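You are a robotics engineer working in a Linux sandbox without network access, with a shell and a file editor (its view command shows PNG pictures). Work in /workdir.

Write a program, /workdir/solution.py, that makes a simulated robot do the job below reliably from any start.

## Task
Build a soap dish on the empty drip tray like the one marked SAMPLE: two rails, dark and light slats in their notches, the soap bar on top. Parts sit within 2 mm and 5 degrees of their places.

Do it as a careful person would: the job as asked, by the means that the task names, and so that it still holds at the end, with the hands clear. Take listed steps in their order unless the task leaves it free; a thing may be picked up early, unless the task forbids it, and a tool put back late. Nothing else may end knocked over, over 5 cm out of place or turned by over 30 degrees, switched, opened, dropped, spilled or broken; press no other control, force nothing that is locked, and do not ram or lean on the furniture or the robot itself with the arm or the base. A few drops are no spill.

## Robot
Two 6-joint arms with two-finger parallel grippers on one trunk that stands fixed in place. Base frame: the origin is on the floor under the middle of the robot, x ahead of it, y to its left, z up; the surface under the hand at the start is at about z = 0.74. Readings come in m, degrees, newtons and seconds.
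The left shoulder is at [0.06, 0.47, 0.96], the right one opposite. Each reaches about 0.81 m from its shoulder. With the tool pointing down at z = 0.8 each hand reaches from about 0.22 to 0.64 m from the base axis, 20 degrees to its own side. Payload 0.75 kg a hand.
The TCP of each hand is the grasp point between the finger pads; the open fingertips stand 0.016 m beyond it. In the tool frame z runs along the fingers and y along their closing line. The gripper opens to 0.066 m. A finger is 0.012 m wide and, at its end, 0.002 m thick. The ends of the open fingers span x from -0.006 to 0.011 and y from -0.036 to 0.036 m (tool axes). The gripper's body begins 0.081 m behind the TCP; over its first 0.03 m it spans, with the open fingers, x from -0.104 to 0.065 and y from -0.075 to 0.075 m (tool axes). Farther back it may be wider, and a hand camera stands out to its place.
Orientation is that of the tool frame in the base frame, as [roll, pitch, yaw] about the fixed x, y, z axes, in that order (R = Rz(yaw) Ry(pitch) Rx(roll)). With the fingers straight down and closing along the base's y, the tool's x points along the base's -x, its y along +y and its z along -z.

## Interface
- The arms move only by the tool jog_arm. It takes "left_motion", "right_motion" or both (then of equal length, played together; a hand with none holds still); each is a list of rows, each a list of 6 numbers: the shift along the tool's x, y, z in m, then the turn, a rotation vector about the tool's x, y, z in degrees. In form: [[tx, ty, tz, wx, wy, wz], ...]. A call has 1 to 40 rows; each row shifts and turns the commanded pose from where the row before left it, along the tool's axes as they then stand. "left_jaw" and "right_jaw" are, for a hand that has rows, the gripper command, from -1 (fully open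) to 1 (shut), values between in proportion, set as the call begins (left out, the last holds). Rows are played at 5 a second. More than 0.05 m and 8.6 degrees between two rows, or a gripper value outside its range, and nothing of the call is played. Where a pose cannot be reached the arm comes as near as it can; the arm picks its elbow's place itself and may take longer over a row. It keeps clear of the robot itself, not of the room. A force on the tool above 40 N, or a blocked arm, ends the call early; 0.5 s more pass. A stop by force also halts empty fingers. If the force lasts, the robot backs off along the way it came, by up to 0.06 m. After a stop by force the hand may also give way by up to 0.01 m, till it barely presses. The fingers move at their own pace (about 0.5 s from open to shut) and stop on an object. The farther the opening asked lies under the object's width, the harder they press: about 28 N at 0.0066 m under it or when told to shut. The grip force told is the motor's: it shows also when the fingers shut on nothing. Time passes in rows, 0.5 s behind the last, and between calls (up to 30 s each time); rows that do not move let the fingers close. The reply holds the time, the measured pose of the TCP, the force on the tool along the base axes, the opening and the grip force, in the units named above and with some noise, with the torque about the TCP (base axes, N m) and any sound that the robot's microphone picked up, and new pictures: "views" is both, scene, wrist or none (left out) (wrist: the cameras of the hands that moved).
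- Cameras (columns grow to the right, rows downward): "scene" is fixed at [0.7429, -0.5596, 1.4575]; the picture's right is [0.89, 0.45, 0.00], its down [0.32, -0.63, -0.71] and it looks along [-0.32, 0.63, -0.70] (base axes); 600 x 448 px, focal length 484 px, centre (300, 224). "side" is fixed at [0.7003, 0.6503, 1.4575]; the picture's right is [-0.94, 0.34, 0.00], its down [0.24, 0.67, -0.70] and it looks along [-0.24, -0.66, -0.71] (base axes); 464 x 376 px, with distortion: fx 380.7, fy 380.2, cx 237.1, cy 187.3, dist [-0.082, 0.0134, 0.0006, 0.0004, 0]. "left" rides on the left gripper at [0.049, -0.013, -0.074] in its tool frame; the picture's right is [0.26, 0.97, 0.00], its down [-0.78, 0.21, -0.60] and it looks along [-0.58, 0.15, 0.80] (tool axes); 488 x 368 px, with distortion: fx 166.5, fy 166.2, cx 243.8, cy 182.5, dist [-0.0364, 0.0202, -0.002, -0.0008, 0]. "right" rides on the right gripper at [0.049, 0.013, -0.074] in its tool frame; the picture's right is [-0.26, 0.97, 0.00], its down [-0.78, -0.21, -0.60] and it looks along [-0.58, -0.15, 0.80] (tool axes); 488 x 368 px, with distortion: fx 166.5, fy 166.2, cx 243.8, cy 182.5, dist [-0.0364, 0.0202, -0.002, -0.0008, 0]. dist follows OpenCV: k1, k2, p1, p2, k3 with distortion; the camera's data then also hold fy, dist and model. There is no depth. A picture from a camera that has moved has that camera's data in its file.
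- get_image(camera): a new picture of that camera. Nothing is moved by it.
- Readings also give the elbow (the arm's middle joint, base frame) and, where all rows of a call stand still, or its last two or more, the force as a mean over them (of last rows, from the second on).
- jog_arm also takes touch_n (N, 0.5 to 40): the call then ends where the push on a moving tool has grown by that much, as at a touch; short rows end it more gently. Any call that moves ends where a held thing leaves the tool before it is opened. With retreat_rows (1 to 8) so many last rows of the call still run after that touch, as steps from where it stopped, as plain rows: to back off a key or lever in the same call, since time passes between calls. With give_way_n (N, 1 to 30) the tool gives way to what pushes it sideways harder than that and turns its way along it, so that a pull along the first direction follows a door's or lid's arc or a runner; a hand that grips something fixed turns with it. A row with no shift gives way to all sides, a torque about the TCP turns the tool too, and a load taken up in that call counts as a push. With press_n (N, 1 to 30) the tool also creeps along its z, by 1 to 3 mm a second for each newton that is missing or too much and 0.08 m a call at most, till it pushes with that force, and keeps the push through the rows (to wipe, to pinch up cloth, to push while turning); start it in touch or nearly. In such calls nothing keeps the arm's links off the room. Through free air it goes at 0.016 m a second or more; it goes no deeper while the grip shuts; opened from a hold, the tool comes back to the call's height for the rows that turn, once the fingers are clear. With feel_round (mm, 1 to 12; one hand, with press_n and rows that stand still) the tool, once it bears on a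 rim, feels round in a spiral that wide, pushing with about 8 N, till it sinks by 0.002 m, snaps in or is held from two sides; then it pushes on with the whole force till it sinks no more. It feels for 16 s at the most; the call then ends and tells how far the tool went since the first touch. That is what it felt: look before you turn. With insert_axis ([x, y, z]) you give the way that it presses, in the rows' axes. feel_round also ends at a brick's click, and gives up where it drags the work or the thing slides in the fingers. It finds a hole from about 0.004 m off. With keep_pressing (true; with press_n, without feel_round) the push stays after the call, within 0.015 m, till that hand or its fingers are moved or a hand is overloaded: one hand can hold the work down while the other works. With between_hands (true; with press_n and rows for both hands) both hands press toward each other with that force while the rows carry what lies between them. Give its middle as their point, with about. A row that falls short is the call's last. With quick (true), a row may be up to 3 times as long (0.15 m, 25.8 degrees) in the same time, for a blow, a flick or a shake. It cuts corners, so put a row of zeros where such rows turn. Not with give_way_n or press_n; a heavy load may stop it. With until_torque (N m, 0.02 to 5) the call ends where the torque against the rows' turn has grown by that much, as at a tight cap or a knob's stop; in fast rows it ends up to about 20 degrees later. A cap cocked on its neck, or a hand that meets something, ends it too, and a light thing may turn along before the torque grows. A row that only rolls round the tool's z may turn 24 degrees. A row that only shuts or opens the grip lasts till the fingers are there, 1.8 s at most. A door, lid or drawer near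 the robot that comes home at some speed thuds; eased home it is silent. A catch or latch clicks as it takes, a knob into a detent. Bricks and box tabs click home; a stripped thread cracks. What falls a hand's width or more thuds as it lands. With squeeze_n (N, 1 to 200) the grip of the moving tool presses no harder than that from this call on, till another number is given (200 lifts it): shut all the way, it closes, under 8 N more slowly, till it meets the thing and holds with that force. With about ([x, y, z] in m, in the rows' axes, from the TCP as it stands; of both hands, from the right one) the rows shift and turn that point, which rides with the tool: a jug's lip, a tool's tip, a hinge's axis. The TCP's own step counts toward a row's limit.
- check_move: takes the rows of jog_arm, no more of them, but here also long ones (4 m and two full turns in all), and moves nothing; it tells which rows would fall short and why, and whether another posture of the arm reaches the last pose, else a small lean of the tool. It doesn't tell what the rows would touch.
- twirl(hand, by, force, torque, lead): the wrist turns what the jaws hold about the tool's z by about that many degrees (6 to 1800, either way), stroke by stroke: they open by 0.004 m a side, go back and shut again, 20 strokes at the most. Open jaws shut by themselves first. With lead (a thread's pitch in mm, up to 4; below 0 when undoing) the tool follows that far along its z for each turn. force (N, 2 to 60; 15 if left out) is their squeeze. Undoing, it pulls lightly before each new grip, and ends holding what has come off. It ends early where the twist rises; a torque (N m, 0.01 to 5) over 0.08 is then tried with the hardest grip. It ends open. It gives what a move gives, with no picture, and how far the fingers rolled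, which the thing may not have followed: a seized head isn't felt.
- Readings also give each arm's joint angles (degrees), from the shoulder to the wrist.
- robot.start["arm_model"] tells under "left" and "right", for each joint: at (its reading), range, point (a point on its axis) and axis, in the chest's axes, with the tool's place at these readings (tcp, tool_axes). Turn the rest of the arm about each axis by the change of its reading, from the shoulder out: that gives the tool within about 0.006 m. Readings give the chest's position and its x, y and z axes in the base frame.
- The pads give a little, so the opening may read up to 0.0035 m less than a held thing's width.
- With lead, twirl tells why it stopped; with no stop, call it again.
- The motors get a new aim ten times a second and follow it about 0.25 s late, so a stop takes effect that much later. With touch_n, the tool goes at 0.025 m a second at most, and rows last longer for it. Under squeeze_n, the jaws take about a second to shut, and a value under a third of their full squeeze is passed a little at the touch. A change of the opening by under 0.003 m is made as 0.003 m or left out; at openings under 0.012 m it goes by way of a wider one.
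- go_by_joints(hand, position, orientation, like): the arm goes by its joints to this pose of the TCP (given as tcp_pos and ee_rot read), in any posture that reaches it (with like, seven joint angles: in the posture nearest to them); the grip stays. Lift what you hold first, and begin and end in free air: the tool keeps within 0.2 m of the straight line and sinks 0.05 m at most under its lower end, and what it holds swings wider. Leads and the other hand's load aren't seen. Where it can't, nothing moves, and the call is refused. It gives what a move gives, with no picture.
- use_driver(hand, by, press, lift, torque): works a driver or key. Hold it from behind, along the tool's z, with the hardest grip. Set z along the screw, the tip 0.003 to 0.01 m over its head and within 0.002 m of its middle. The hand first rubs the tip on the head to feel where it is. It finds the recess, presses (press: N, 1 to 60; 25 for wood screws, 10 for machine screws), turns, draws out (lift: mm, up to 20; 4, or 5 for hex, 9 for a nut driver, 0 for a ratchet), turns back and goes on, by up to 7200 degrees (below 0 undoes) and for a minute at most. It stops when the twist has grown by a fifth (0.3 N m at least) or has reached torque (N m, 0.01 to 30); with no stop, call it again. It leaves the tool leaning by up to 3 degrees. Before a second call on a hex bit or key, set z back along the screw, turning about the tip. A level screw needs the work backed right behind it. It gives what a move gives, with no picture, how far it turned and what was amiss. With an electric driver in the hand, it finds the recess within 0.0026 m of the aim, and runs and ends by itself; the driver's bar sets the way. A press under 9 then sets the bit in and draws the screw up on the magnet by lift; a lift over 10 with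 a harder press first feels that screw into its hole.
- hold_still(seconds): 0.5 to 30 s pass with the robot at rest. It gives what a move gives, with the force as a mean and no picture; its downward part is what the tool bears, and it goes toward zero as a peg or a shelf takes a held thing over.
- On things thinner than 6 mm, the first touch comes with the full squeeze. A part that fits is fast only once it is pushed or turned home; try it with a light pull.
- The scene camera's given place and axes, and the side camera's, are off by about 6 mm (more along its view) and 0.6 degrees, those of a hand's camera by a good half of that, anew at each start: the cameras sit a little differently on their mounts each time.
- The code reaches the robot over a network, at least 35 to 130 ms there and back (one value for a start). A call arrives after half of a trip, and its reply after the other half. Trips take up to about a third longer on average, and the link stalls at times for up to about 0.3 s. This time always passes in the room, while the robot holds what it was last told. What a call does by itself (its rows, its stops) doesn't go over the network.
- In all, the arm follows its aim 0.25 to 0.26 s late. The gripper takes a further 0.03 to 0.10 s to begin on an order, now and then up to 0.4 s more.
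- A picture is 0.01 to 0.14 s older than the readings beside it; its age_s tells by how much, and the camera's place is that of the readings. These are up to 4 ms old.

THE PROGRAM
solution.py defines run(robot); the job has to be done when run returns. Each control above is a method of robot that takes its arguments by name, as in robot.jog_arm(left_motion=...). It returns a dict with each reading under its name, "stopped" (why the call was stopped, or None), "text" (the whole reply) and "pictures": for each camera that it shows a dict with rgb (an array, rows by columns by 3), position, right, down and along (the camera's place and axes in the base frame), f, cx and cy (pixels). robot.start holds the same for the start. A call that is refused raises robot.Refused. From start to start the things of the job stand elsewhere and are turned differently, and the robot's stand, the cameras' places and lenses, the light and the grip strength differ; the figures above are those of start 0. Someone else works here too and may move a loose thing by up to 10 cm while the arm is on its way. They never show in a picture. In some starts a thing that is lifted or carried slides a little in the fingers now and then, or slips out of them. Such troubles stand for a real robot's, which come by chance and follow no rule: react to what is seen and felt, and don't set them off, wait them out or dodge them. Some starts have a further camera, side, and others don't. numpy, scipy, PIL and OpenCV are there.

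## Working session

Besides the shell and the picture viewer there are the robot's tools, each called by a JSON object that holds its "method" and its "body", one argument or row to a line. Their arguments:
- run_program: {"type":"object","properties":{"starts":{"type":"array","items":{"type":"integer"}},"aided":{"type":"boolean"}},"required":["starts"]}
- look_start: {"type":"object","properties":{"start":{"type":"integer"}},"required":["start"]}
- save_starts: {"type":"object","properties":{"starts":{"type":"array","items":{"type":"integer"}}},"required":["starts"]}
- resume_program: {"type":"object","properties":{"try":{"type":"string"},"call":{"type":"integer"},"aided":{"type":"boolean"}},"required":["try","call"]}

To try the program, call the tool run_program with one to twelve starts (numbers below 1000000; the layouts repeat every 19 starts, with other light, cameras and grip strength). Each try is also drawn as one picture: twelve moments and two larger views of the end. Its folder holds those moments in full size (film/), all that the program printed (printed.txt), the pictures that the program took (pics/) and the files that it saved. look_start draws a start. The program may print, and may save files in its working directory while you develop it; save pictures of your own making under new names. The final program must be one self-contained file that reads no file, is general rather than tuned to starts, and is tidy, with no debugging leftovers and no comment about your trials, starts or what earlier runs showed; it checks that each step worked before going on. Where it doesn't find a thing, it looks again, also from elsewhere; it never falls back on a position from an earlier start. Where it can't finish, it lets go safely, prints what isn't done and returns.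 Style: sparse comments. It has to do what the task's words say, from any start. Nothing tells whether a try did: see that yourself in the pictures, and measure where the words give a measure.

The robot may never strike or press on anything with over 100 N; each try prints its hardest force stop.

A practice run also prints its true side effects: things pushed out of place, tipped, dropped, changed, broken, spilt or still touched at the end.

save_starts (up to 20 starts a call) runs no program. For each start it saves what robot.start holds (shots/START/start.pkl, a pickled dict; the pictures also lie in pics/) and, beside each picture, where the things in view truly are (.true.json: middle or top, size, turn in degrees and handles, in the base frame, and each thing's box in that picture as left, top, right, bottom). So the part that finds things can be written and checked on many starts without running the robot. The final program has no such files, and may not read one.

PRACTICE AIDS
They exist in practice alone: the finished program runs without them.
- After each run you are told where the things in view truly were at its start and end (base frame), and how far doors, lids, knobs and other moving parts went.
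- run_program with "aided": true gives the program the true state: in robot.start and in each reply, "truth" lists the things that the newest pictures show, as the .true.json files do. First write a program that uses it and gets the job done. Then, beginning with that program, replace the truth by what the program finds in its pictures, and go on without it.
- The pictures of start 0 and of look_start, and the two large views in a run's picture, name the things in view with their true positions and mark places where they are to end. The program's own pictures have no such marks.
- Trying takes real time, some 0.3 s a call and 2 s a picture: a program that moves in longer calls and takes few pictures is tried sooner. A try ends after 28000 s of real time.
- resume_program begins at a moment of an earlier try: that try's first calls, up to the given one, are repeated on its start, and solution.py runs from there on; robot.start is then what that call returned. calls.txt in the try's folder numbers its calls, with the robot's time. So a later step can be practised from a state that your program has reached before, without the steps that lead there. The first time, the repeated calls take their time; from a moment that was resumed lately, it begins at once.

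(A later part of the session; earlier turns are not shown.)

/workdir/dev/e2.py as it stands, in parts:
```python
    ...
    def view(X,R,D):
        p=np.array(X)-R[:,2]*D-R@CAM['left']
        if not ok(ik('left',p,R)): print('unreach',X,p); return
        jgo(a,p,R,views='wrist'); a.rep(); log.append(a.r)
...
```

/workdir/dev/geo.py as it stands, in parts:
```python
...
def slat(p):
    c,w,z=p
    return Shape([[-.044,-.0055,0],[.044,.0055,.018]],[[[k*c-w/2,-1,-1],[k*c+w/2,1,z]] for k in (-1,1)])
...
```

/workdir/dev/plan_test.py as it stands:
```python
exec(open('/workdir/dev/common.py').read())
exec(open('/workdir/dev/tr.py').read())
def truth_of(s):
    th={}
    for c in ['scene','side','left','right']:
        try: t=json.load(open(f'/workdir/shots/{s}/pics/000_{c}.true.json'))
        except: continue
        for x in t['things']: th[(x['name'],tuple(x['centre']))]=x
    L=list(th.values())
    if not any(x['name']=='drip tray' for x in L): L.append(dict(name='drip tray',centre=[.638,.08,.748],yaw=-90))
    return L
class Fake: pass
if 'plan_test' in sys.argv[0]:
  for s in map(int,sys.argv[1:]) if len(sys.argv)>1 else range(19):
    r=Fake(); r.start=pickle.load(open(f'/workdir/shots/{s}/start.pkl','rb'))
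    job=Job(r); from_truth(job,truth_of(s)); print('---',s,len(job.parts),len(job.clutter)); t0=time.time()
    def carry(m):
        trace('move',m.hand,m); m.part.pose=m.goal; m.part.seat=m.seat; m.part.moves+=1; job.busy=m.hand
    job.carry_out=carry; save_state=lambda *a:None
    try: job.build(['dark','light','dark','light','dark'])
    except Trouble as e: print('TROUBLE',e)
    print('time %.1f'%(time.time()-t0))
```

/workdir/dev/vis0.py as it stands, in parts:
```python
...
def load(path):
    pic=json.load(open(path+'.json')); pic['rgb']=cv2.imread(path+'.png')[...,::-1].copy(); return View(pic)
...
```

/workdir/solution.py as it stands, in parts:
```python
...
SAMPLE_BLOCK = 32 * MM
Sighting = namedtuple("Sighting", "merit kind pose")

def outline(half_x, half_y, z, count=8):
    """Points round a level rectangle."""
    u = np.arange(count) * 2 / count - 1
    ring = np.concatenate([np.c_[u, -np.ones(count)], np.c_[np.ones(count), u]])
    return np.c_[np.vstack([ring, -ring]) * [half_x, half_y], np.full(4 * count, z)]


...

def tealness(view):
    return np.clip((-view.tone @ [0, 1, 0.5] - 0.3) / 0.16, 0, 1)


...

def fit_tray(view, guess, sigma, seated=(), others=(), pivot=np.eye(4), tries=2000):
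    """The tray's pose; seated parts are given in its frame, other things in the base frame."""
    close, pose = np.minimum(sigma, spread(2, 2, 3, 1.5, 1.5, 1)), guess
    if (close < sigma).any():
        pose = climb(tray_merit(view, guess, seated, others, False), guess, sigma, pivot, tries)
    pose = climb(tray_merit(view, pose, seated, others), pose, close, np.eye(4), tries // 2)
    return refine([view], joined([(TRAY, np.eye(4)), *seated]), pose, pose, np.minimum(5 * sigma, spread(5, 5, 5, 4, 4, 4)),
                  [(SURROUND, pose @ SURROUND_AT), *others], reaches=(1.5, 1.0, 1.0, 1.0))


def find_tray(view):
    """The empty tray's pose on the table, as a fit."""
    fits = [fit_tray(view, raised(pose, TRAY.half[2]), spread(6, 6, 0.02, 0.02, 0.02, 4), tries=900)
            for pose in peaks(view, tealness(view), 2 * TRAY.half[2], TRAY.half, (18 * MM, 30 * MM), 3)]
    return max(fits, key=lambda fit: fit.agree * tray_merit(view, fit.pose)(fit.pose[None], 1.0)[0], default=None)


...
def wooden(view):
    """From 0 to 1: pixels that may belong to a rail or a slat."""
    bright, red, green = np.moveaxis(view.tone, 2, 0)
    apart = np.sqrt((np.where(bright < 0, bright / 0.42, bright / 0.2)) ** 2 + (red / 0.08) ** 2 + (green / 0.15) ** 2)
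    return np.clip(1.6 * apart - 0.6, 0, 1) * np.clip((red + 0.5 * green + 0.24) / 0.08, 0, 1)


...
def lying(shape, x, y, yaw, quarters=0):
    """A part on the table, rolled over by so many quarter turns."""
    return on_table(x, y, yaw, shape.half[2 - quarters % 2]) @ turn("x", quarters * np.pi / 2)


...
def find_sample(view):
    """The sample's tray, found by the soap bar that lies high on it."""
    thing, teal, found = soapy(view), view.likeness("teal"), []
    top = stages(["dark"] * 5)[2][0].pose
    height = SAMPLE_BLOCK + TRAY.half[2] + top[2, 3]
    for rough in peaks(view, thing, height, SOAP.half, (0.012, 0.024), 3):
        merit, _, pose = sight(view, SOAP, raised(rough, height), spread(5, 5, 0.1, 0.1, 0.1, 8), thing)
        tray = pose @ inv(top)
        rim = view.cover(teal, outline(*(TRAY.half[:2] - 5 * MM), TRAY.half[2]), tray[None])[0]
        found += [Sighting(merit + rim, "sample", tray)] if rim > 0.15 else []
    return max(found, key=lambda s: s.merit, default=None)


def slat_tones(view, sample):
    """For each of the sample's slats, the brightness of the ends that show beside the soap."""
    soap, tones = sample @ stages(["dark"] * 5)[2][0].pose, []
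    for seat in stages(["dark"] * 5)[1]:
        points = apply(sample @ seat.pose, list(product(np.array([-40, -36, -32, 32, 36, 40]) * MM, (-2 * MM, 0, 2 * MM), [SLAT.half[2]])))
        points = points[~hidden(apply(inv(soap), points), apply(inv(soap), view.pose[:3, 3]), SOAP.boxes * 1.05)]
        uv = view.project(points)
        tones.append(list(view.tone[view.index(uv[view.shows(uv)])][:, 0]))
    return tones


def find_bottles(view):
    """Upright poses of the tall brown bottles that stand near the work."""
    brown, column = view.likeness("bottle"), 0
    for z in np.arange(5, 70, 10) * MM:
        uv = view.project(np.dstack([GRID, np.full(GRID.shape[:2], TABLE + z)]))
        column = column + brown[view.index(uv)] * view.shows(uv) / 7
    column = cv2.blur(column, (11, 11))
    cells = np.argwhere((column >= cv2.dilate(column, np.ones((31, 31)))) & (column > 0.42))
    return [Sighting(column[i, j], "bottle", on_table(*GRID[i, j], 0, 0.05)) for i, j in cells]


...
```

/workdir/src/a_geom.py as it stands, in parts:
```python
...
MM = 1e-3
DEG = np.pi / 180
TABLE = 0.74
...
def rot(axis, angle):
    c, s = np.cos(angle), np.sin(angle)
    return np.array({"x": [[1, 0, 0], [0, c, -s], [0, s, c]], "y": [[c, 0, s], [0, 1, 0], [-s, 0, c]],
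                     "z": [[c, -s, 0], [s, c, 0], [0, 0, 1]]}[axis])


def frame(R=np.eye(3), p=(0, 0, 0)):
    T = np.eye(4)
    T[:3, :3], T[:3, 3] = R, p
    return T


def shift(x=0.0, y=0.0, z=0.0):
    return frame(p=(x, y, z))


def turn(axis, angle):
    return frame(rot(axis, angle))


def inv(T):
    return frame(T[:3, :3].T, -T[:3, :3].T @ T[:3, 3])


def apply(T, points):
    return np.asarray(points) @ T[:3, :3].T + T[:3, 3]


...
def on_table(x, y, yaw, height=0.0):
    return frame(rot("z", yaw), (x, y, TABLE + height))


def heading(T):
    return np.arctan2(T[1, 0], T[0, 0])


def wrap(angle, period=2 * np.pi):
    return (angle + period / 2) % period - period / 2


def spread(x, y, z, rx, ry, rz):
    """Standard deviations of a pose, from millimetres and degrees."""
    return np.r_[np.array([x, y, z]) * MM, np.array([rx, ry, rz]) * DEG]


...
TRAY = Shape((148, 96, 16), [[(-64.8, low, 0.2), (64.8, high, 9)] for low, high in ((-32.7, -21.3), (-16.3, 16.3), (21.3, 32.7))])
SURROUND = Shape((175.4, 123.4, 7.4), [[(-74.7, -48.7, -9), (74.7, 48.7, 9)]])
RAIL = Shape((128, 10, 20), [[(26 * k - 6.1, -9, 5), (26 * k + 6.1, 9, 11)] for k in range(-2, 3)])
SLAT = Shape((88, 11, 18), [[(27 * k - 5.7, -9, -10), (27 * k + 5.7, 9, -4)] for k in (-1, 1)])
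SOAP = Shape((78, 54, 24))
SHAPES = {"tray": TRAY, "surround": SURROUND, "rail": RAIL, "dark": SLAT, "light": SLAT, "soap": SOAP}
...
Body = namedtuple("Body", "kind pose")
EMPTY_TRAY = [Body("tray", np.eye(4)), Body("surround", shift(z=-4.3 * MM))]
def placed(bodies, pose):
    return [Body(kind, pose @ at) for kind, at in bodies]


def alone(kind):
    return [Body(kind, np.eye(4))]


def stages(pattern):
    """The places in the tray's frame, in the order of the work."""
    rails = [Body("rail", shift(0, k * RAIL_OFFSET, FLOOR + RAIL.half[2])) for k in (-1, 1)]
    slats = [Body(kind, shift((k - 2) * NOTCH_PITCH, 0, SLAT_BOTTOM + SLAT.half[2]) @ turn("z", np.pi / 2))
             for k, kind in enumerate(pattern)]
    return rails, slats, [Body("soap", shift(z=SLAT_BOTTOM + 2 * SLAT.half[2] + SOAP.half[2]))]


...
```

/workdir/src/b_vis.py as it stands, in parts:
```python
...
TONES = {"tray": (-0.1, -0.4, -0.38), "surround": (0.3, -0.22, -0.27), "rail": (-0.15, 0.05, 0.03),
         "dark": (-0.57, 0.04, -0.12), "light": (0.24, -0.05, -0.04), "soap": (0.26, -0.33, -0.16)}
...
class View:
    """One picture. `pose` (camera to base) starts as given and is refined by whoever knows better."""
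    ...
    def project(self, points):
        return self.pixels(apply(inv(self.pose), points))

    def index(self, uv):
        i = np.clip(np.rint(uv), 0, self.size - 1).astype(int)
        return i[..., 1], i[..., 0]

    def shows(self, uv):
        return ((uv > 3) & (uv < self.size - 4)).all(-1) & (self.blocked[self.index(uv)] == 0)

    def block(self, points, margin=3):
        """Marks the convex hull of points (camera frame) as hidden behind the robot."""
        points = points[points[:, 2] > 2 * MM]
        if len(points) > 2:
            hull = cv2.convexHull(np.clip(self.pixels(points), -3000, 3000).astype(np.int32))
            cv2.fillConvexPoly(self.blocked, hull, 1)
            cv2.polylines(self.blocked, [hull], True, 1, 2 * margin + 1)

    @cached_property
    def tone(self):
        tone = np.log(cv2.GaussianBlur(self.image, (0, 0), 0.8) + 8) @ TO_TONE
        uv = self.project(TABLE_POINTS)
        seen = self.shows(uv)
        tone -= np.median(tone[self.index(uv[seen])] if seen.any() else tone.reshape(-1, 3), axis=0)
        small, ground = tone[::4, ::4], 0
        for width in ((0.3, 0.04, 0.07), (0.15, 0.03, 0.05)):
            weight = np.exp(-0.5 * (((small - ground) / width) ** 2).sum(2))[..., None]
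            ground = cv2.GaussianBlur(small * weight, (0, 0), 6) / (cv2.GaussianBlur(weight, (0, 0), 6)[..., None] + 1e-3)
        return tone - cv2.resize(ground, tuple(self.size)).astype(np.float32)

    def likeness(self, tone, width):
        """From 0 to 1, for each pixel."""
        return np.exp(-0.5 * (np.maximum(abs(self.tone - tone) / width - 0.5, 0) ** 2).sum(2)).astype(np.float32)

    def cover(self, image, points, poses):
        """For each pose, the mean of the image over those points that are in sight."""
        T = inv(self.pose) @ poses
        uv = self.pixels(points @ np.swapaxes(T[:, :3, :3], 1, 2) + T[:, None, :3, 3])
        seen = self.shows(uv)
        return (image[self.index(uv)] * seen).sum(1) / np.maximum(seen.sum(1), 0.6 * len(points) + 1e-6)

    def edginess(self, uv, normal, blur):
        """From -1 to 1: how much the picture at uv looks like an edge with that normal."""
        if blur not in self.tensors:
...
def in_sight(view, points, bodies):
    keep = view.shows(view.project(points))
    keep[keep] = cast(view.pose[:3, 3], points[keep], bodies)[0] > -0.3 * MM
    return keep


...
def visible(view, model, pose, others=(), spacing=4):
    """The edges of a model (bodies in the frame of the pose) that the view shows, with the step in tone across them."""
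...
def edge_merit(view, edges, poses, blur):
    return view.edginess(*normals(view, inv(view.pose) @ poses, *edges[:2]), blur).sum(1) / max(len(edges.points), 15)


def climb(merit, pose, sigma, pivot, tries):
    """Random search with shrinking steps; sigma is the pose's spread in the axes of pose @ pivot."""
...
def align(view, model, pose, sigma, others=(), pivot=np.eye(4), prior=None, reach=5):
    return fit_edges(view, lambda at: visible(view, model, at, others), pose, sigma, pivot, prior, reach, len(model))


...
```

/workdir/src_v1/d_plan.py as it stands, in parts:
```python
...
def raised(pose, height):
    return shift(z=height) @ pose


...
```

View /workdir/dev/z.png

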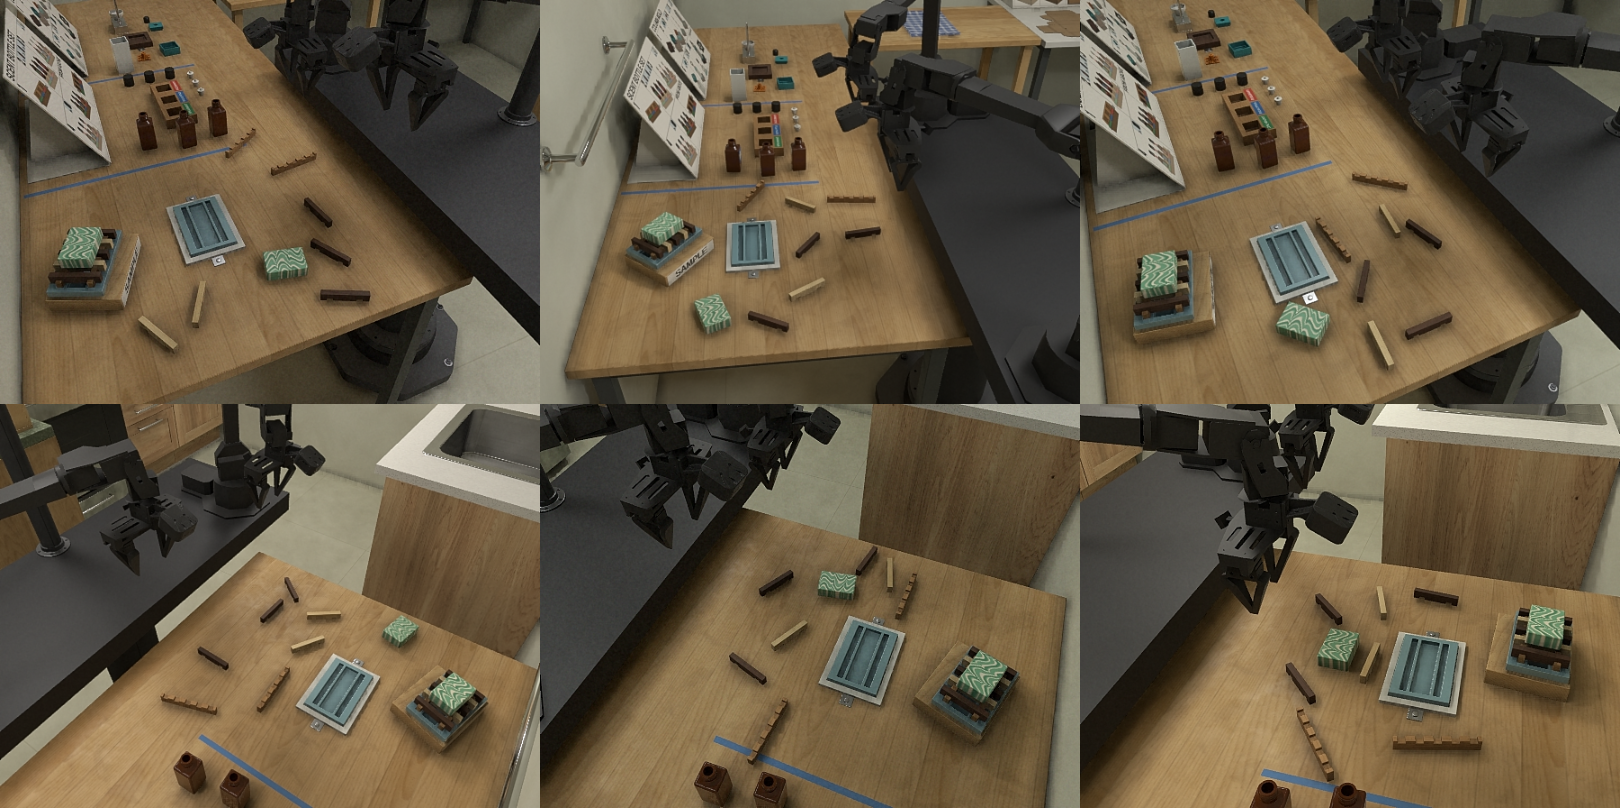

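```bash
cd /workdir && cat > src/e_find.py <<'EOF'


# ---------------------------------------------------------------- finding things

CELL = 3 * MM
GRID = np.stack(np.meshgrid(np.arange(0.2, 0.98, CELL), np.arange(-0.48, 0.46, CELL), indexing="ij"), -1)
SAMPLE_BLOCK = 32 * MM
KINDS = {RAIL: ["rail"], SLAT: ["dark", "light"], SOAP: ["soap"]}
TONE_WIDTH = {"rail": (0.25, 0.035, 0.07), "dark": (0.22, 0.04, 0.07), "light": (0.13, 0.03, 0.06), "soap": (0.4, 0.12, 0.08)}
FLAT = spread(2, 1.5, 0.02, 0.02, 0.02, 1.5)
Sighting = namedtuple("Sighting", "merit kind pose")


def outline(half_x, half_y, z, count=8):
    """Points round a level rectangle."""
    u = np.arange(count) * 2 / count - 1
    ring = np.concatenate([np.c_[u, -np.ones(count)], np.c_[np.ones(count), u]])
    return np.c_[np.vstack([ring, -ring]) * [half_x, half_y], np.full(4 * count, z)]


def lattice(half, counts):
    return np.array(list(product(*(np.linspace(-h, h, n) for h, n in zip(half, counts)))))


def from_above(view, image, height):
    uv = view.project(np.dstack([GRID, np.full(GRID.shape[:2], TABLE + height)]))
    return (image[view.index(uv)] * view.shows(uv)).astype(np.float32)


def peaks(top, half, rim, count):
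    """Level poses at which a map of the table fills a rectangle, and not the rim (from, to) round it."""
    span = np.arange(-36, 37) * CELL
    x, y = np.meshgrid(span, span, indexing="ij")
    yaws, maps = np.arange(0, 180, 7.5) * DEG, []
    for yaw in yaws:
        out = np.maximum(abs(x * np.cos(yaw) + y * np.sin(yaw)) - half[0], abs(y * np.cos(yaw) - x * np.sin(yaw)) - half[1])
        inner, outer = out <= 0, (out > rim[0]) & (out < rim[1])
        maps.append(cv2.filter2D(top, -1, inner / inner.sum() - outer / outer.sum()))
    best, which = np.max(maps, 0), np.argmax(maps, 0)
    cells = np.argwhere((best >= cv2.dilate(best, np.ones((11, 11)))) & (best > 0.2))
    cells = sorted(map(tuple, cells), key=lambda cell: -best[cell])[:count]
    return [on_table(*GRID[cell], yaws[which[cell]]) for cell in cells]


def tealness(view):
    return np.clip((-view.tone @ [0, 1, 0.5] - 0.3) / 0.16, 0, 1)


def wooden(view):
    """From 0 to 1: pixels that may belong to a rail or a slat."""
    bright, red, green = np.moveaxis(view.tone, 2, 0)
    apart = np.sqrt((np.where(bright < 0, bright / 0.42, bright / 0.2)) ** 2 + (red / 0.08) ** 2 + (green / 0.15) ** 2)
    return np.clip(1.6 * apart - 0.6, 0, 1) * np.clip((red + 0.5 * green + 0.24) / 0.08, 0, 1)


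def soapy(view):
    _, red, green = np.moveaxis(cv2.blur(view.tone, (3, 3)), 2, 0)
    green_stripes = np.clip((-red - 0.12) / 0.12, 0, 1) * np.clip((green + 0.32) / 0.08, 0, 1)
    return cv2.morphologyEx(green_stripes, cv2.MORPH_CLOSE, np.ones((7, 7)))


def fit_tray(view, guess, sigma, seated=(), others=(), pivot=np.eye(4)):
    """The tray's pose, by its colour and then by edges; seated parts are given in its frame."""
    model, teal, rng = [*EMPTY_TRAY, *seated], tealness(view), np.random.default_rng(0)
    own, rest = (rng.permutation(points[in_sight(view, apply(guess, points), [*placed(model, guess), *others])])[:400]
                 for points in (TRAY.skin, np.vstack([apply(at, SHAPES[kind].skin) for kind, at in model[1:]])))
    rough = climb(lambda poses, _: 2 * (view.cover(teal, own, poses) - view.cover(teal, rest, poses)), guess, sigma, pivot, 1500)
    return align(view, model, rough, np.minimum(2 * sigma, spread(5, 5, 5, 3, 3, 3)), others, reach=7)


def find_tray(view):
    """The empty tray's pose on the table, as a fit."""
    fits = [fit_tray(view, raised(pose, TRAY.half[2]), spread(6, 6, 0.02, 0.02, 0.02, 4))
            for pose in peaks(from_above(view, tealness(view), 2 * TRAY.half[2]), TRAY.half, (18 * MM, 30 * MM), 3)]
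    return max(fits, key=lambda fit: fit.agree, default=None)


def tone_miss(view, kind, pose, others=()):
    """How far the uppermost face is off the tone of that kind, in widths."""
    shape = SHAPES[kind]
    up = shape.outward @ pose[2, :3] > 0.6
    points = apply(pose, np.where(shape.outward == 0, shape.skin * (0.9, 0.6, 0.6), shape.skin)[up])
    points = points[in_sight(view, points, [Body(kind, pose), *others])]
    if len(points) < 5:
        return 9.0
    return np.linalg.norm((np.median(view.tone[view.index(view.project(points))], axis=0) - TONES[kind]) / TONE_WIDTH[kind])


def fill_merit(view, shape, pose, thing):
    """Judges poses near this one by a filled outline with bare table round it."""
    eye = apply(inv(pose), view.pose[:3, 3])
    pixel = np.linalg.norm(eye) / view.f[0]
    around = np.vstack([outline(*(shape.half[:2] + k * pixel + MM), z * (shape.half[2] + k * pixel + MM), 12)
                        for k, z in product((1.5, 3), (-1, 1))])
    t = (np.array([-shape.half - pixel, shape.half + pixel]) - eye) / (around - eye + 1e-12)[:, None]
    around = around[t.min(1).max(1) > t.max(1).min(1)]
    inside, ends = lattice(shape.half - 0.7 * pixel, (12, 2, 3)), around[abs(around[:, 0]) > shape.half[0]]
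    return lambda poses: (view.cover(thing, inside, poses) - 0.7 * view.cover(thing, around, poses)
                          - 0.3 * view.cover(thing, ends, poses))


def sight(view, kinds, guess, sigma, others=(), close=FLAT, tries=600):
    """Settles a rough pose on the part that the view shows there; sigma counts along the table."""
    shape, pivot = SHAPES[kinds[0]], frame(guess[:3, :3].T @ rot("z", heading(guess)))
    thing = view.soapy if shape is SOAP else view.wooden
    fill, edges = fill_merit(view, shape, guess, thing), visible(view, alone(kinds[0]), guess, others)
    pose = climb(lambda poses, blur: fill(poses) + edge_merit(view, edges, poses, min(blur, 1.5)), guess, sigma, pivot, tries)
    kind = min(kinds, key=lambda kind: tone_miss(view, kind, pose, others))
    fit = align(view, alone(kind), pose, close, others, pivot, reach=3)
    filled, off = fill_merit(view, shape, fit.pose, thing)(fit.pose[None])[0], tone_miss(view, kind, fit.pose, others)
    FEAT[:] = [fit.agree, filled, off]
    return Sighting(fit.agree + 0.7 * filled - 0.2 * max(off - 1.5, 0), kind, fit.pose)


FEAT = []


def lying(shape, x, y, yaw, quarters=0):
    """A part on the table, rolled over by so many quarter turns."""
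    return on_table(x, y, yaw, shape.half[2 - quarters % 2]) @ turn("x", quarters * np.pi / 2)


def find_parts(view, region, postures=(0,)):
    """All that looks like a rail, a slat or a soap bar on that region of the table."""
    found = []
    for shapes, thing, half, rim, count in (((RAIL, SLAT), view.wooden, (0.04, 0.005), (0.013, 0.025), 16),
                                            ((SOAP,), view.soapy, SOAP.half, (0.012, 0.024), 2)):
        for rough, shape, quarters in product(peaks(from_above(view, thing, 0.012) * region, half, rim, count), shapes, postures):
            if not (shape is SOAP and quarters):
                sigma = spread(16 if shape is RAIL else 7, 4, 0.02, 0.02, 0.02, 6)
                found.append(sight(view, KINDS[shape], lying(shape, *rough[:2, 3], heading(rough), quarters), sigma))
                FOUND.append((*found[-1], *FEAT))
    return found


FOUND = []


def find_sample(view):
    """The sample's tray, found by the soap bar that lies high on it."""
    top, found = stages(["dark"] * 5)[2][0].pose, []
    height = SAMPLE_BLOCK + TRAY.half[2] + top[2, 3]
    for rough in peaks(from_above(view, view.soapy, height), SOAP.half, (0.012, 0.024), 3):
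        merit, _, pose = sight(view, ["soap"], raised(rough, height), spread(5, 5, 0.02, 0.02, 0.02, 8))
        tray = pose @ inv(top)
        rim = view.cover(tealness(view), outline(*(TRAY.half[:2] - 5 * MM), TRAY.half[2]), tray[None])[0]
        found += [Sighting(merit + 2 * rim, "sample", tray)] if rim > 0.15 else []
    return max(found, key=lambda s: s.merit, default=None)


def slat_tones(view, sample):
    """For each of the sample's slats, the brightness of the ends that show beside the soap."""
    _, slats, soap = stages(["dark"] * 5)
    ends = list(product(np.array([-40, -36, -32, 32, 36, 40]) * MM, (-2 * MM, 0, 2 * MM), [SLAT.half[2]]))
    spots = [apply(sample @ seat.pose, ends) for seat in slats]
    return [list(view.tone[view.index(view.project(p[in_sight(view, p, placed(soap, sample))]))][:, 0]) for p in spots]


def find_bottles(view):
    """Upright poses of the tall brown bottles that stand near the work."""
    brown = view.likeness((-1.1, 0.29, 0.13), (0.3, 0.09, 0.2))
    column = cv2.blur(np.mean([from_above(view, brown, z) for z in np.arange(5, 70, 10) * MM], axis=0), (11, 11))
    cells = np.argwhere((column >= cv2.dilate(column, np.ones((31, 31)))) & (column > 0.42))
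    return [Sighting(column[i, j], "bottle", on_table(*GRID[i, j], 0, 0.05)) for i, j in cells]
EOF
python - <<'EOF'
p='/workdir/src/e_find.py'; s=open(p).read()
a=s.index("def tealness("); b=s.index("def fit_tray(")
s=s[:a]+s[b:]
s=s.replace("tealness(view)","view.teal")
s=s.replace("    model, teal, rng = [*EMPTY_TRAY, *seated], view.teal, np.random.default_rng(0)","    model, teal, rng = [*EMPTY_TRAY, *seated], view.teal, np.random.default_rng(0)")
open(p,'w').write(s)
p='/workdir/src/b_vis.py'; s=open(p).read()
s=s.replace('''    def likeness(self''','''    @cached_property
    def teal(self):
        return np.clip((-self.tone @ [0, 1, 0.5] - 0.3) / 0.16, 0, 1)

    @cached_property
    def wooden(self):
        """From 0 to 1: pixels that may belong to a rail or a slat."""
        bright, red, green = np.moveaxis(self.tone, 2, 0)
        apart = np.sqrt(np.where(bright < 0, bright / 0.42, bright / 0.2) ** 2 + (red / 0.08) ** 2 + (green / 0.15) ** 2)
        return np.clip(1.6 * apart - 0.6, 0, 1) * np.clip((red + 0.5 * green + 0.24) / 0.08, 0, 1)

    @cached_property
    def soapy(self):
        _, red, green = np.moveaxis(cv2.blur(self.tone, (3, 3)), 2, 0)
        stripes = np.clip((-red - 0.12) / 0.12, 0, 1) * np.clip((green + 0.32) / 0.08, 0, 1)
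        return cv2.morphologyEx(stripes, cv2.MORPH_CLOSE, np.ones((7, 7), np.uint8))

    def likeness(self''')
open(p,'w').write(s)
EOF
cat > dev/t6.py <<'EOF'
import os; os.environ['SRC']='a-e'
exec(open('/workdir/dev/common.py').read())
exec(open('/workdir/dev/plan_test.py').read().split('\n',2)[2])
cv2.setNumThreads(1)
R={}
for s in map(int,sys.argv[2:]):
    st=pickle.load(open(f'shots/{s}/start.pkl','rb')); th=truth_of(s)
    for c in ('scene','side'):
        if c not in st['pictures']: continue
        v=View(st['pictures'][c]); t0=time.time()
        f=find_tray(v); t1=time.time(); sm=find_sample(v); bo=find_bottles(v); t2=time.time()
        tones=np.array([np.median(x) if x else 9 for x in slat_tones(v,sm.pose)])
        for half,T in [(SURROUND.half,f.pose@EMPTY_TRAY[1].pose),(TRAY.half,f.pose),(np.array([.085,.06,.036]),sm.pose@shift(z=-.004)),(SOAP.half,sm.pose@stages('ddddd')[2][0].pose)]+[(np.array([.024,.024,.05]),b.pose) for b in bo]:
            v.block(apply(inv(v.pose)@T,lattice(half,(2,2,2))),1)
        region=(np.linalg.norm(GRID-f.pose[:2,3],axis=2)<.44)&(GRID[...,1]>f.pose[1,3]-.34)&(GRID[...,0]<.82)
        FOUND.clear(); P=find_parts(v,region); t3=time.time()
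        t=[x for x in th if x['name']=='drip tray'][0]
        print(s,c,'tray %.2f'%f.agree,(f.pose[:2,3]-t['centre'][:2])/MM,'%.1f'%(wrap(heading(f.pose)+np.pi/2,np.pi)/DEG),'| sample %.2f'%sm.merit,((sm.pose-f.pose)[:2,3]/MM).round(),round(heading(sm.pose)/DEG),tones,
          '| b',len(bo),'t %.1f %.1f %.1f'%(t1-t0,t2-t1,t3-t2),flush=True)
        R[s,c]=(tuple(f),sm and tuple(sm),[tuple(b) for b in bo],list(FOUND))
pickle.dump(R,open(f'/tmp/det{sys.argv[1]}.pkl','wb'))
EOF
export OMP_NUM_THREADS=1 OPENBLAS_NUM_THREADS=1; python dev/t6.py a 0 1 2 3 4 5 6 7 8 9 > /tmp/a.txt 2>&1 & python dev/t6.py b 10 11 12 13 14 15 16 17 18 > /tmp/b.txt 2>&1; wait; cat /tmp/a.txt /tmp/b.txt | cut -c1-150
```

```text
0 scene tray 0.90 [2.09 8.79] 0.2 | sample 2.94 [215. -81.] 61 [-0.59 -0.   -1.05 -0.12 -0.72] | b 3 t 1.3 0.3 1.9
0 side tray 0.90 [0.74 8.04] -0.0 | sample 2.79 [212. -81.] 60 [-0.47  0.01 -0.78  0.12 -0.57] | b 3 t 1.1 0.3 1.9
1 scene tray 0.87 [-16.17   5.49] 0.5 | sample 2.51 [237. -47.] 70 [-0.51  0.03 -0.93  0.03 -0.69] | b 2 t 1.3 0.3 2.0
1 side tray 0.93 [-1.54  3.18] -0.2 | sample 2.90 [233. -48.] 70 [-0.62  0.1  -0.79  0.02 -0.59] | b 3 t 1.1 0.3 1.9
2 scene tray 0.83 [9.02 3.8 ] 0.0 | sample 2.94 [229.  37.] 68 [-0.5   0.12 -0.76  0.14 -0.56] | b 3 t 1.2 0.4 2.0
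2 side tray 0.87 [5.29 5.89] 0.2 | sample 2.42 [231.  39.] 68 [-0.72 -0.1  -1.07 -0.07 -0.71] | b 3 t 1.2 0.3 1.8
3 scene tray 0.85 [-4.48 12.56] -0.1 | sample 3.17 [195.   9.] 92 [-0.65  0.16 -0.83  0.15 -0.57] | b 3 t 1.3 0.3 2.0
3 side tray 0.90 [-0.96 -3.  ] 0.1 | sample 2.53 [194.   9.] 92 [-0.57 -0.1  -0.87 -0.05 -0.6 ] | b 3 t 1.2 0.3 1.9
4 scene tray 0.88 [13.34  5.91] 0.0 | sample 2.30 [156. 136.] 101 [-0.67 -0.02 -0.98  0.15 -0.59] | b 3 t 1.4 0.3 2.1
4 side tray 0.94 [-0.8   2.49] -0.5 | sample 2.09 [158. 135.] 100 [-0.56 -0.25 -1.   -0.18 -0.77] | b 3 t 1.1 0.3 1.8
5 scene tray 0.83 [ 7.35 20.72] 0.0 | sample 2.51 [196.   9.] 52 [-0.42  0.11 -0.79  0.17 -0.61] | b 3 t 1.3 0.3 2.0
5 side tray 0.97 [2.15 1.67] 0.0 | sample 2.55 [200.   9.] 50 [-0.63 -0.12 -1.23 -0.19 -0.78] | b 3 t 1.2 0.3 1.9
6 scene tray 0.95 [ 1.91 -6.64] -0.1 | sample 2.63 [164.  47.] 107 [-0.63 -0.09 -0.74  0.07 -0.63] | b 2 t 1.4 0.4 2.1
6 side tray 0.94 [1.85 0.34] 0.2 | sample 2.46 [165.  47.] 105 [-0.52 -0.06 -0.96  0.08 -0.53] | b 3 t 1.2 0.3 1.9
7 scene tray 0.83 [ 1.79 18.62] 0.5 | sample 2.55 [233.  -1.] 80 [-0.55  0.03 -0.74  0.09 -0.54] | b 3 t 1.3 0.4 2.0
7 side tray 0.90 [-1.52  8.98] -0.5 | sample 2.57 [235.  -3.] 77 [-0.69 -0.16 -0.9  -0.13 -0.44] | b 3 t 1.2 0.3 1.9
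8 scene tray 0.82 [-12.69  -4.86] -0.5 | sample 2.46 [221.  50.] 119 [-0.61  0.04 -0.84  0.17 -0.53] | b 3 t 1.3 0.3 2.1
8 side tray 0.98 [-7.78 11.95] 0.1 | sample 3.02 [218.  52.] 119 [-0.65  0.07 -0.76  0.18 -0.54] | b 3 t 1.2 0.3 1.9
9 scene tray 0.89 [-2.27 -5.55] 0.0 | sample 2.62 [208.  73.] 73 [-0.62 -0.04 -1.2  -0.24 -0.7 ] | b 2 t 1.3 0.3 1.9
9 side tray 0.99 [ 3.22 -0.13] 0.1 | sample 2.70 [211.  74.] 72 [-0.6   0.01 -0.81  0.11 -0.64] | b 3 t 1.2 0.3 1.8
10 scene tray 0.84 [-4.3  -9.89] 0.1 | sample 2.50 [ 190. -124.] 58 [-0.62 -0.05 -0.93  0.02 -0.49] | b 3 t 1.3 0.3 2.0
10 side tray 0.99 [-2.37  8.42] 0.5 | sample 2.83 [ 193. -123.] 58 [-0.57 -0.08 -0.83 -0.03 -0.75] | b 3 t 1.2 0.3 1.7
11 scene tray 0.90 [2.32 2.18] -0.2 | sample 2.45 [177.  12.] 83 [-0.68 -0.2  -0.87 -0.12 -0.54] | b 3 t 1.2 0.3 2.0
11 side tray 0.82 [-8.59  3.  ] 0.2 | sample 2.16 [176.  22.] 79 [-0.85 -0.42 -0.84 -0.2   0.05] | b 3 t 1.1 0.3 1.7
12 scene tray 0.83 [-7.24  9.19] 0.5 | sample 2.59 [208.  -7.] 74 [-0.6  -0.01 -0.99 -0.08 -0.75] | b 2 t 1.3 0.4 2.1
12 side tray 0.83 [-0.03  9.83] 0.5 | sample 2.82 [208.  -3.] 76 [-0.39 -0.05 -0.68  0.04 -0.56] | b 3 t 1.2 0.3 2.0
13 scene tray 0.80 [-10.52 -12.01] 1.2 | sample 2.58 [193.  36.] 85 [-0.69 -0.01 -0.87  0.05 -0.63] | b 1 t 1.2 0.4 2.2
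13 side tray 0.93 [ 4.68 -2.81] 0.0 | sample 2.97 [197.  33.] 86 [-0.54  0.04 -0.78 -0.07 -0.59] | b 3 t 1.2 0.3 1.9
14 scene tray 0.88 [-1.74 -3.52] 0.1 | sample 2.61 [235.  32.] 92 [-0.52 -0.09 -0.82  0.13 -0.52] | b 3 t 1.2 0.4 2.1
14 side tray 0.91 [-0.17 -0.79] 0.1 | sample 2.34 [241.  34.] 94 [-0.62 -0.1  -0.81  0.07 -0.49] | b 3 t 1.2 0.3 1.9
15 scene tray 0.89 [9.78 0.89] -0.7 | sample 2.89 [199. -24.] 101 [-0.58  0.15 -0.82  0.01 -0.74] | b 0 t 1.4 0.4 2.2
15 side tray 0.95 [-7.54 -5.16] -0.2 | sample 2.55 [201. -22.] 102 [-0.57 -0.11 -0.88 -0.05 -0.6 ] | b 3 t 1.2 0.3 1.9
16 scene tray 0.86 [ 3.18 -9.96] -0.5 | sample 2.57 [181.  72.] 85 [-0.67 -0.11 -0.82  0.05 -0.56] | b 1 t 1.3 0.4 2.2
16 side tray 0.89 [-1.94  4.47] -0.0 | sample 2.39 [179.  73.] 85 [-0.59 -0.09 -0.95  0.05 -0.53] | b 3 t 1.3 0.3 2.0
17 scene tray 0.94 [ 1.65 23.5 ] 0.0 | sample 3.02 [233.  69.] 110 [-0.68  0.08 -0.8   0.16 -0.62] | b 3 t 1.3 0.3 1.9
17 side tray 0.84 [-2.52  8.68] -0.1 | sample 2.50 [229.  65.] 108 [-0.52 -0.45 -1.08  0.08 -0.63] | b 3 t 1.2 0.3 1.8
18 scene tray 0.87 [-4.16  3.82] 0.1 | sample 2.40 [201. -52.] 87 [-0.57 -0.02 -0.8   0.16 -0.45] | b 3 t 1.3 0.3 2.1
18 side tray 0.86 [-6.14  0.16] 0.1 | sample 2.33 [199. -53.] 86 [-0.6  -0.05 -1.07  0.02 -0.66] | b 3 t 1.2 0.3 1.8
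```

```bash
cd /workdir && ls -la src dev | head -80 && wc -l src/*.py dev/tr.py
```

```text
dev:
total 12080
drwxr-xr-x 2 agent agent    4096 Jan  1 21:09 .
drwxr-xr-x 9 agent agent    4096 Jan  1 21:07 ..
-rw-r--r-- 1 agent agent     632 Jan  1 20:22 an12.py
-rw-r--r-- 1 agent agent    1699 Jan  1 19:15 an3.py
-rw-r--r-- 1 agent agent     459 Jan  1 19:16 an3b.py
-rw-r--r-- 1 agent agent    2462 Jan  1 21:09 ba.py
-rwxr-xr-x 1 agent agent     125 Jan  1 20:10 build.sh
-rw-r--r-- 1 agent agent   69292 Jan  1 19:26 cal1.pkl
-rw-r--r-- 1 agent agent    1348 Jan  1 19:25 cal1.py
-rw-r--r-- 1 agent agent   69403 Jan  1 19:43 cal1b.pkl
-rw-r--r-- 1 agent agent     441 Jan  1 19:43 cal1b.py
-rw-r--r-- 1 agent agent    1834 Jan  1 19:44 cal2.py
-rw-r--r-- 1 agent agent  112073 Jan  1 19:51 cal3.pkl
-rw-r--r-- 1 agent agent    1104 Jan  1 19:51 cal3.py
-rw-r--r-- 1 agent agent    2026 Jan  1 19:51 cal4.py
-rw-r--r-- 1 agent agent    1308 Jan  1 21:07 common.py
-rw-r--r-- 1 agent agent    1054 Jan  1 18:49 e1.py
-rw-r--r-- 1 agent agent    1189 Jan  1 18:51 e2.py
-rw-r--r-- 1 agent agent     677 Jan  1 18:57 e3.py
-rw-r--r-- 1 agent agent    1270 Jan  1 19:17 e4.py
-rw-r--r-- 1 agent agent    1650 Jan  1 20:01 e5.py
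-rw-r--r-- 1 agent agent    1059 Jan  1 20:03 e6.py
-rw-r--r-- 1 agent agent     793 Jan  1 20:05 e7.py
-rw-r--r-- 1 agent agent    2496 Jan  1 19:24 fing.pkl
-rw-r--r-- 1 agent agent    1897 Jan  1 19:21 fing.py
-rw-r--r-- 1 agent agent    2450 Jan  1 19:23 fing2.py
-rw-r--r-- 1 agent agent    2453 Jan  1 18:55 geo.py
-rw-r--r-- 1 agent agent    2171 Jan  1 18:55 geo2.py
-rw-r--r-- 1 agent agent    1059 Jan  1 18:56 geo3.py
-rw-r--r-- 1 agent agent     840 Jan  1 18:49 k0.py
-rw-r--r-- 1 agent agent    3820 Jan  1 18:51 lib0.py
-rw-r--r-- 1 agent agent 2745949 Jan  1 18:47 m0.png
-rw-r--r-- 1 agent agent 2776030 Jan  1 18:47 m12.png
-rw-r--r-- 1 agent agent  484906 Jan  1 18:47 m18.png
-rw-r--r-- 1 agent agent 2624960 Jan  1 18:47 m6.png
-rw-r--r-- 1 agent agent     817 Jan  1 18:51 mk.py
-rw-r--r-- 1 agent agent     598 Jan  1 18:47 mont.py
-rw-r--r-- 1 agent agent    1097 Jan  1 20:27 plan_test.py
-rw-r--r-- 1 agent agent     664 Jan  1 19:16 plot.py
-rw-r--r-- 1 agent agent     761 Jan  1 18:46 show.py
-rw-r--r-- 1 agent agent     814 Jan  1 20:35 t1.py
-rw-r--r-- 1 agent agent     625 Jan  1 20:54 t10.py
-rw-r--r-- 1 agent agent    1957 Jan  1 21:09 t11.py
-rw-r--r-- 1 agent agent     703 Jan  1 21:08 t12.py
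-rw-r--r-- 1 agent agent    1056 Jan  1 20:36 t2.py
-rw-r--r-- 1 agent agent     875 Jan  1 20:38 t3.py
-rw-r--r-- 1 agent agent    1406 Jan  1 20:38 t4.py
-rw-r--r-- 1 agent agent    1009 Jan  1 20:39 t5.py
-rw-r--r-- 1 agent agent    1524 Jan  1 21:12 t6.py
-rw-r--r-- 1 agent agent    1469 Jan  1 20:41 t7.py
-rw-r--r-- 1 agent agent    2012 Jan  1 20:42 t8.py
-rw-r--r-- 1 agent agent    1165 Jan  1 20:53 t9.py
-rw-r--r-- 1 agent agent    6527 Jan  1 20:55 tr.py
-rw-r--r-- 1 agent agent    6452 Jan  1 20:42 true_cams.pkl
-rw-r--r-- 1 agent agent    4780 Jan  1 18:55 vis0.py
-rw-r--r-- 1 agent agent    1198 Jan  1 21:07 vw.py
-rw-r--r-- 1 agent agent     792 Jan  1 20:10 x1.py
-rw-r--r-- 1 agent agent    1744 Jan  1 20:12 x2.py
-rw-r--r-- 1 agent agent    1177 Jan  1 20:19 x3.py
-rw-r--r-- 1 agent agent     245 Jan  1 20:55 x4.py
-rw-r--r-- 1 agent agent     133 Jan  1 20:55 x5.py
-rw-r--r-- 1 agent agent 2102498 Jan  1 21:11 z.png
-rw-r--r-- 1 agent agent    1091 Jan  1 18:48 z.py
-rw-r--r-- 1 agent agent 1132914 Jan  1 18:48 z2.png

src:
total 80
drwxr-xr-x 2 agent agent  4096 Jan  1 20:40 .
drwxr-xr-x 9 agent agent  4096 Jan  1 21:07 ..
-rw-r--r-- 1 agent agent  6926 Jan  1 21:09 a_geom.py
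-rw-r--r-- 1 agent agent 16424 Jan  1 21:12 b_vis.py
-rw-r--r-- 1 agent agent  7006 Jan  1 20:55 c_arm.py
-rw-r--r-- 1 agent agent  5033 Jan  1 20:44 d_plan.py
-rw-r--r-- 1 agent agent  7989 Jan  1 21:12 e_find.py
-rw-r--r-- 1 agent agent 17256 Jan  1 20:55 f_job.py
  185 src/a_geom.py
  297 src/b_vis.py
  148 src/c_arm.py
  109 src/d_plan.py
  147 src/e_find.py
  330 src/f_job.py
  100 dev/tr.py
 1316 total
```

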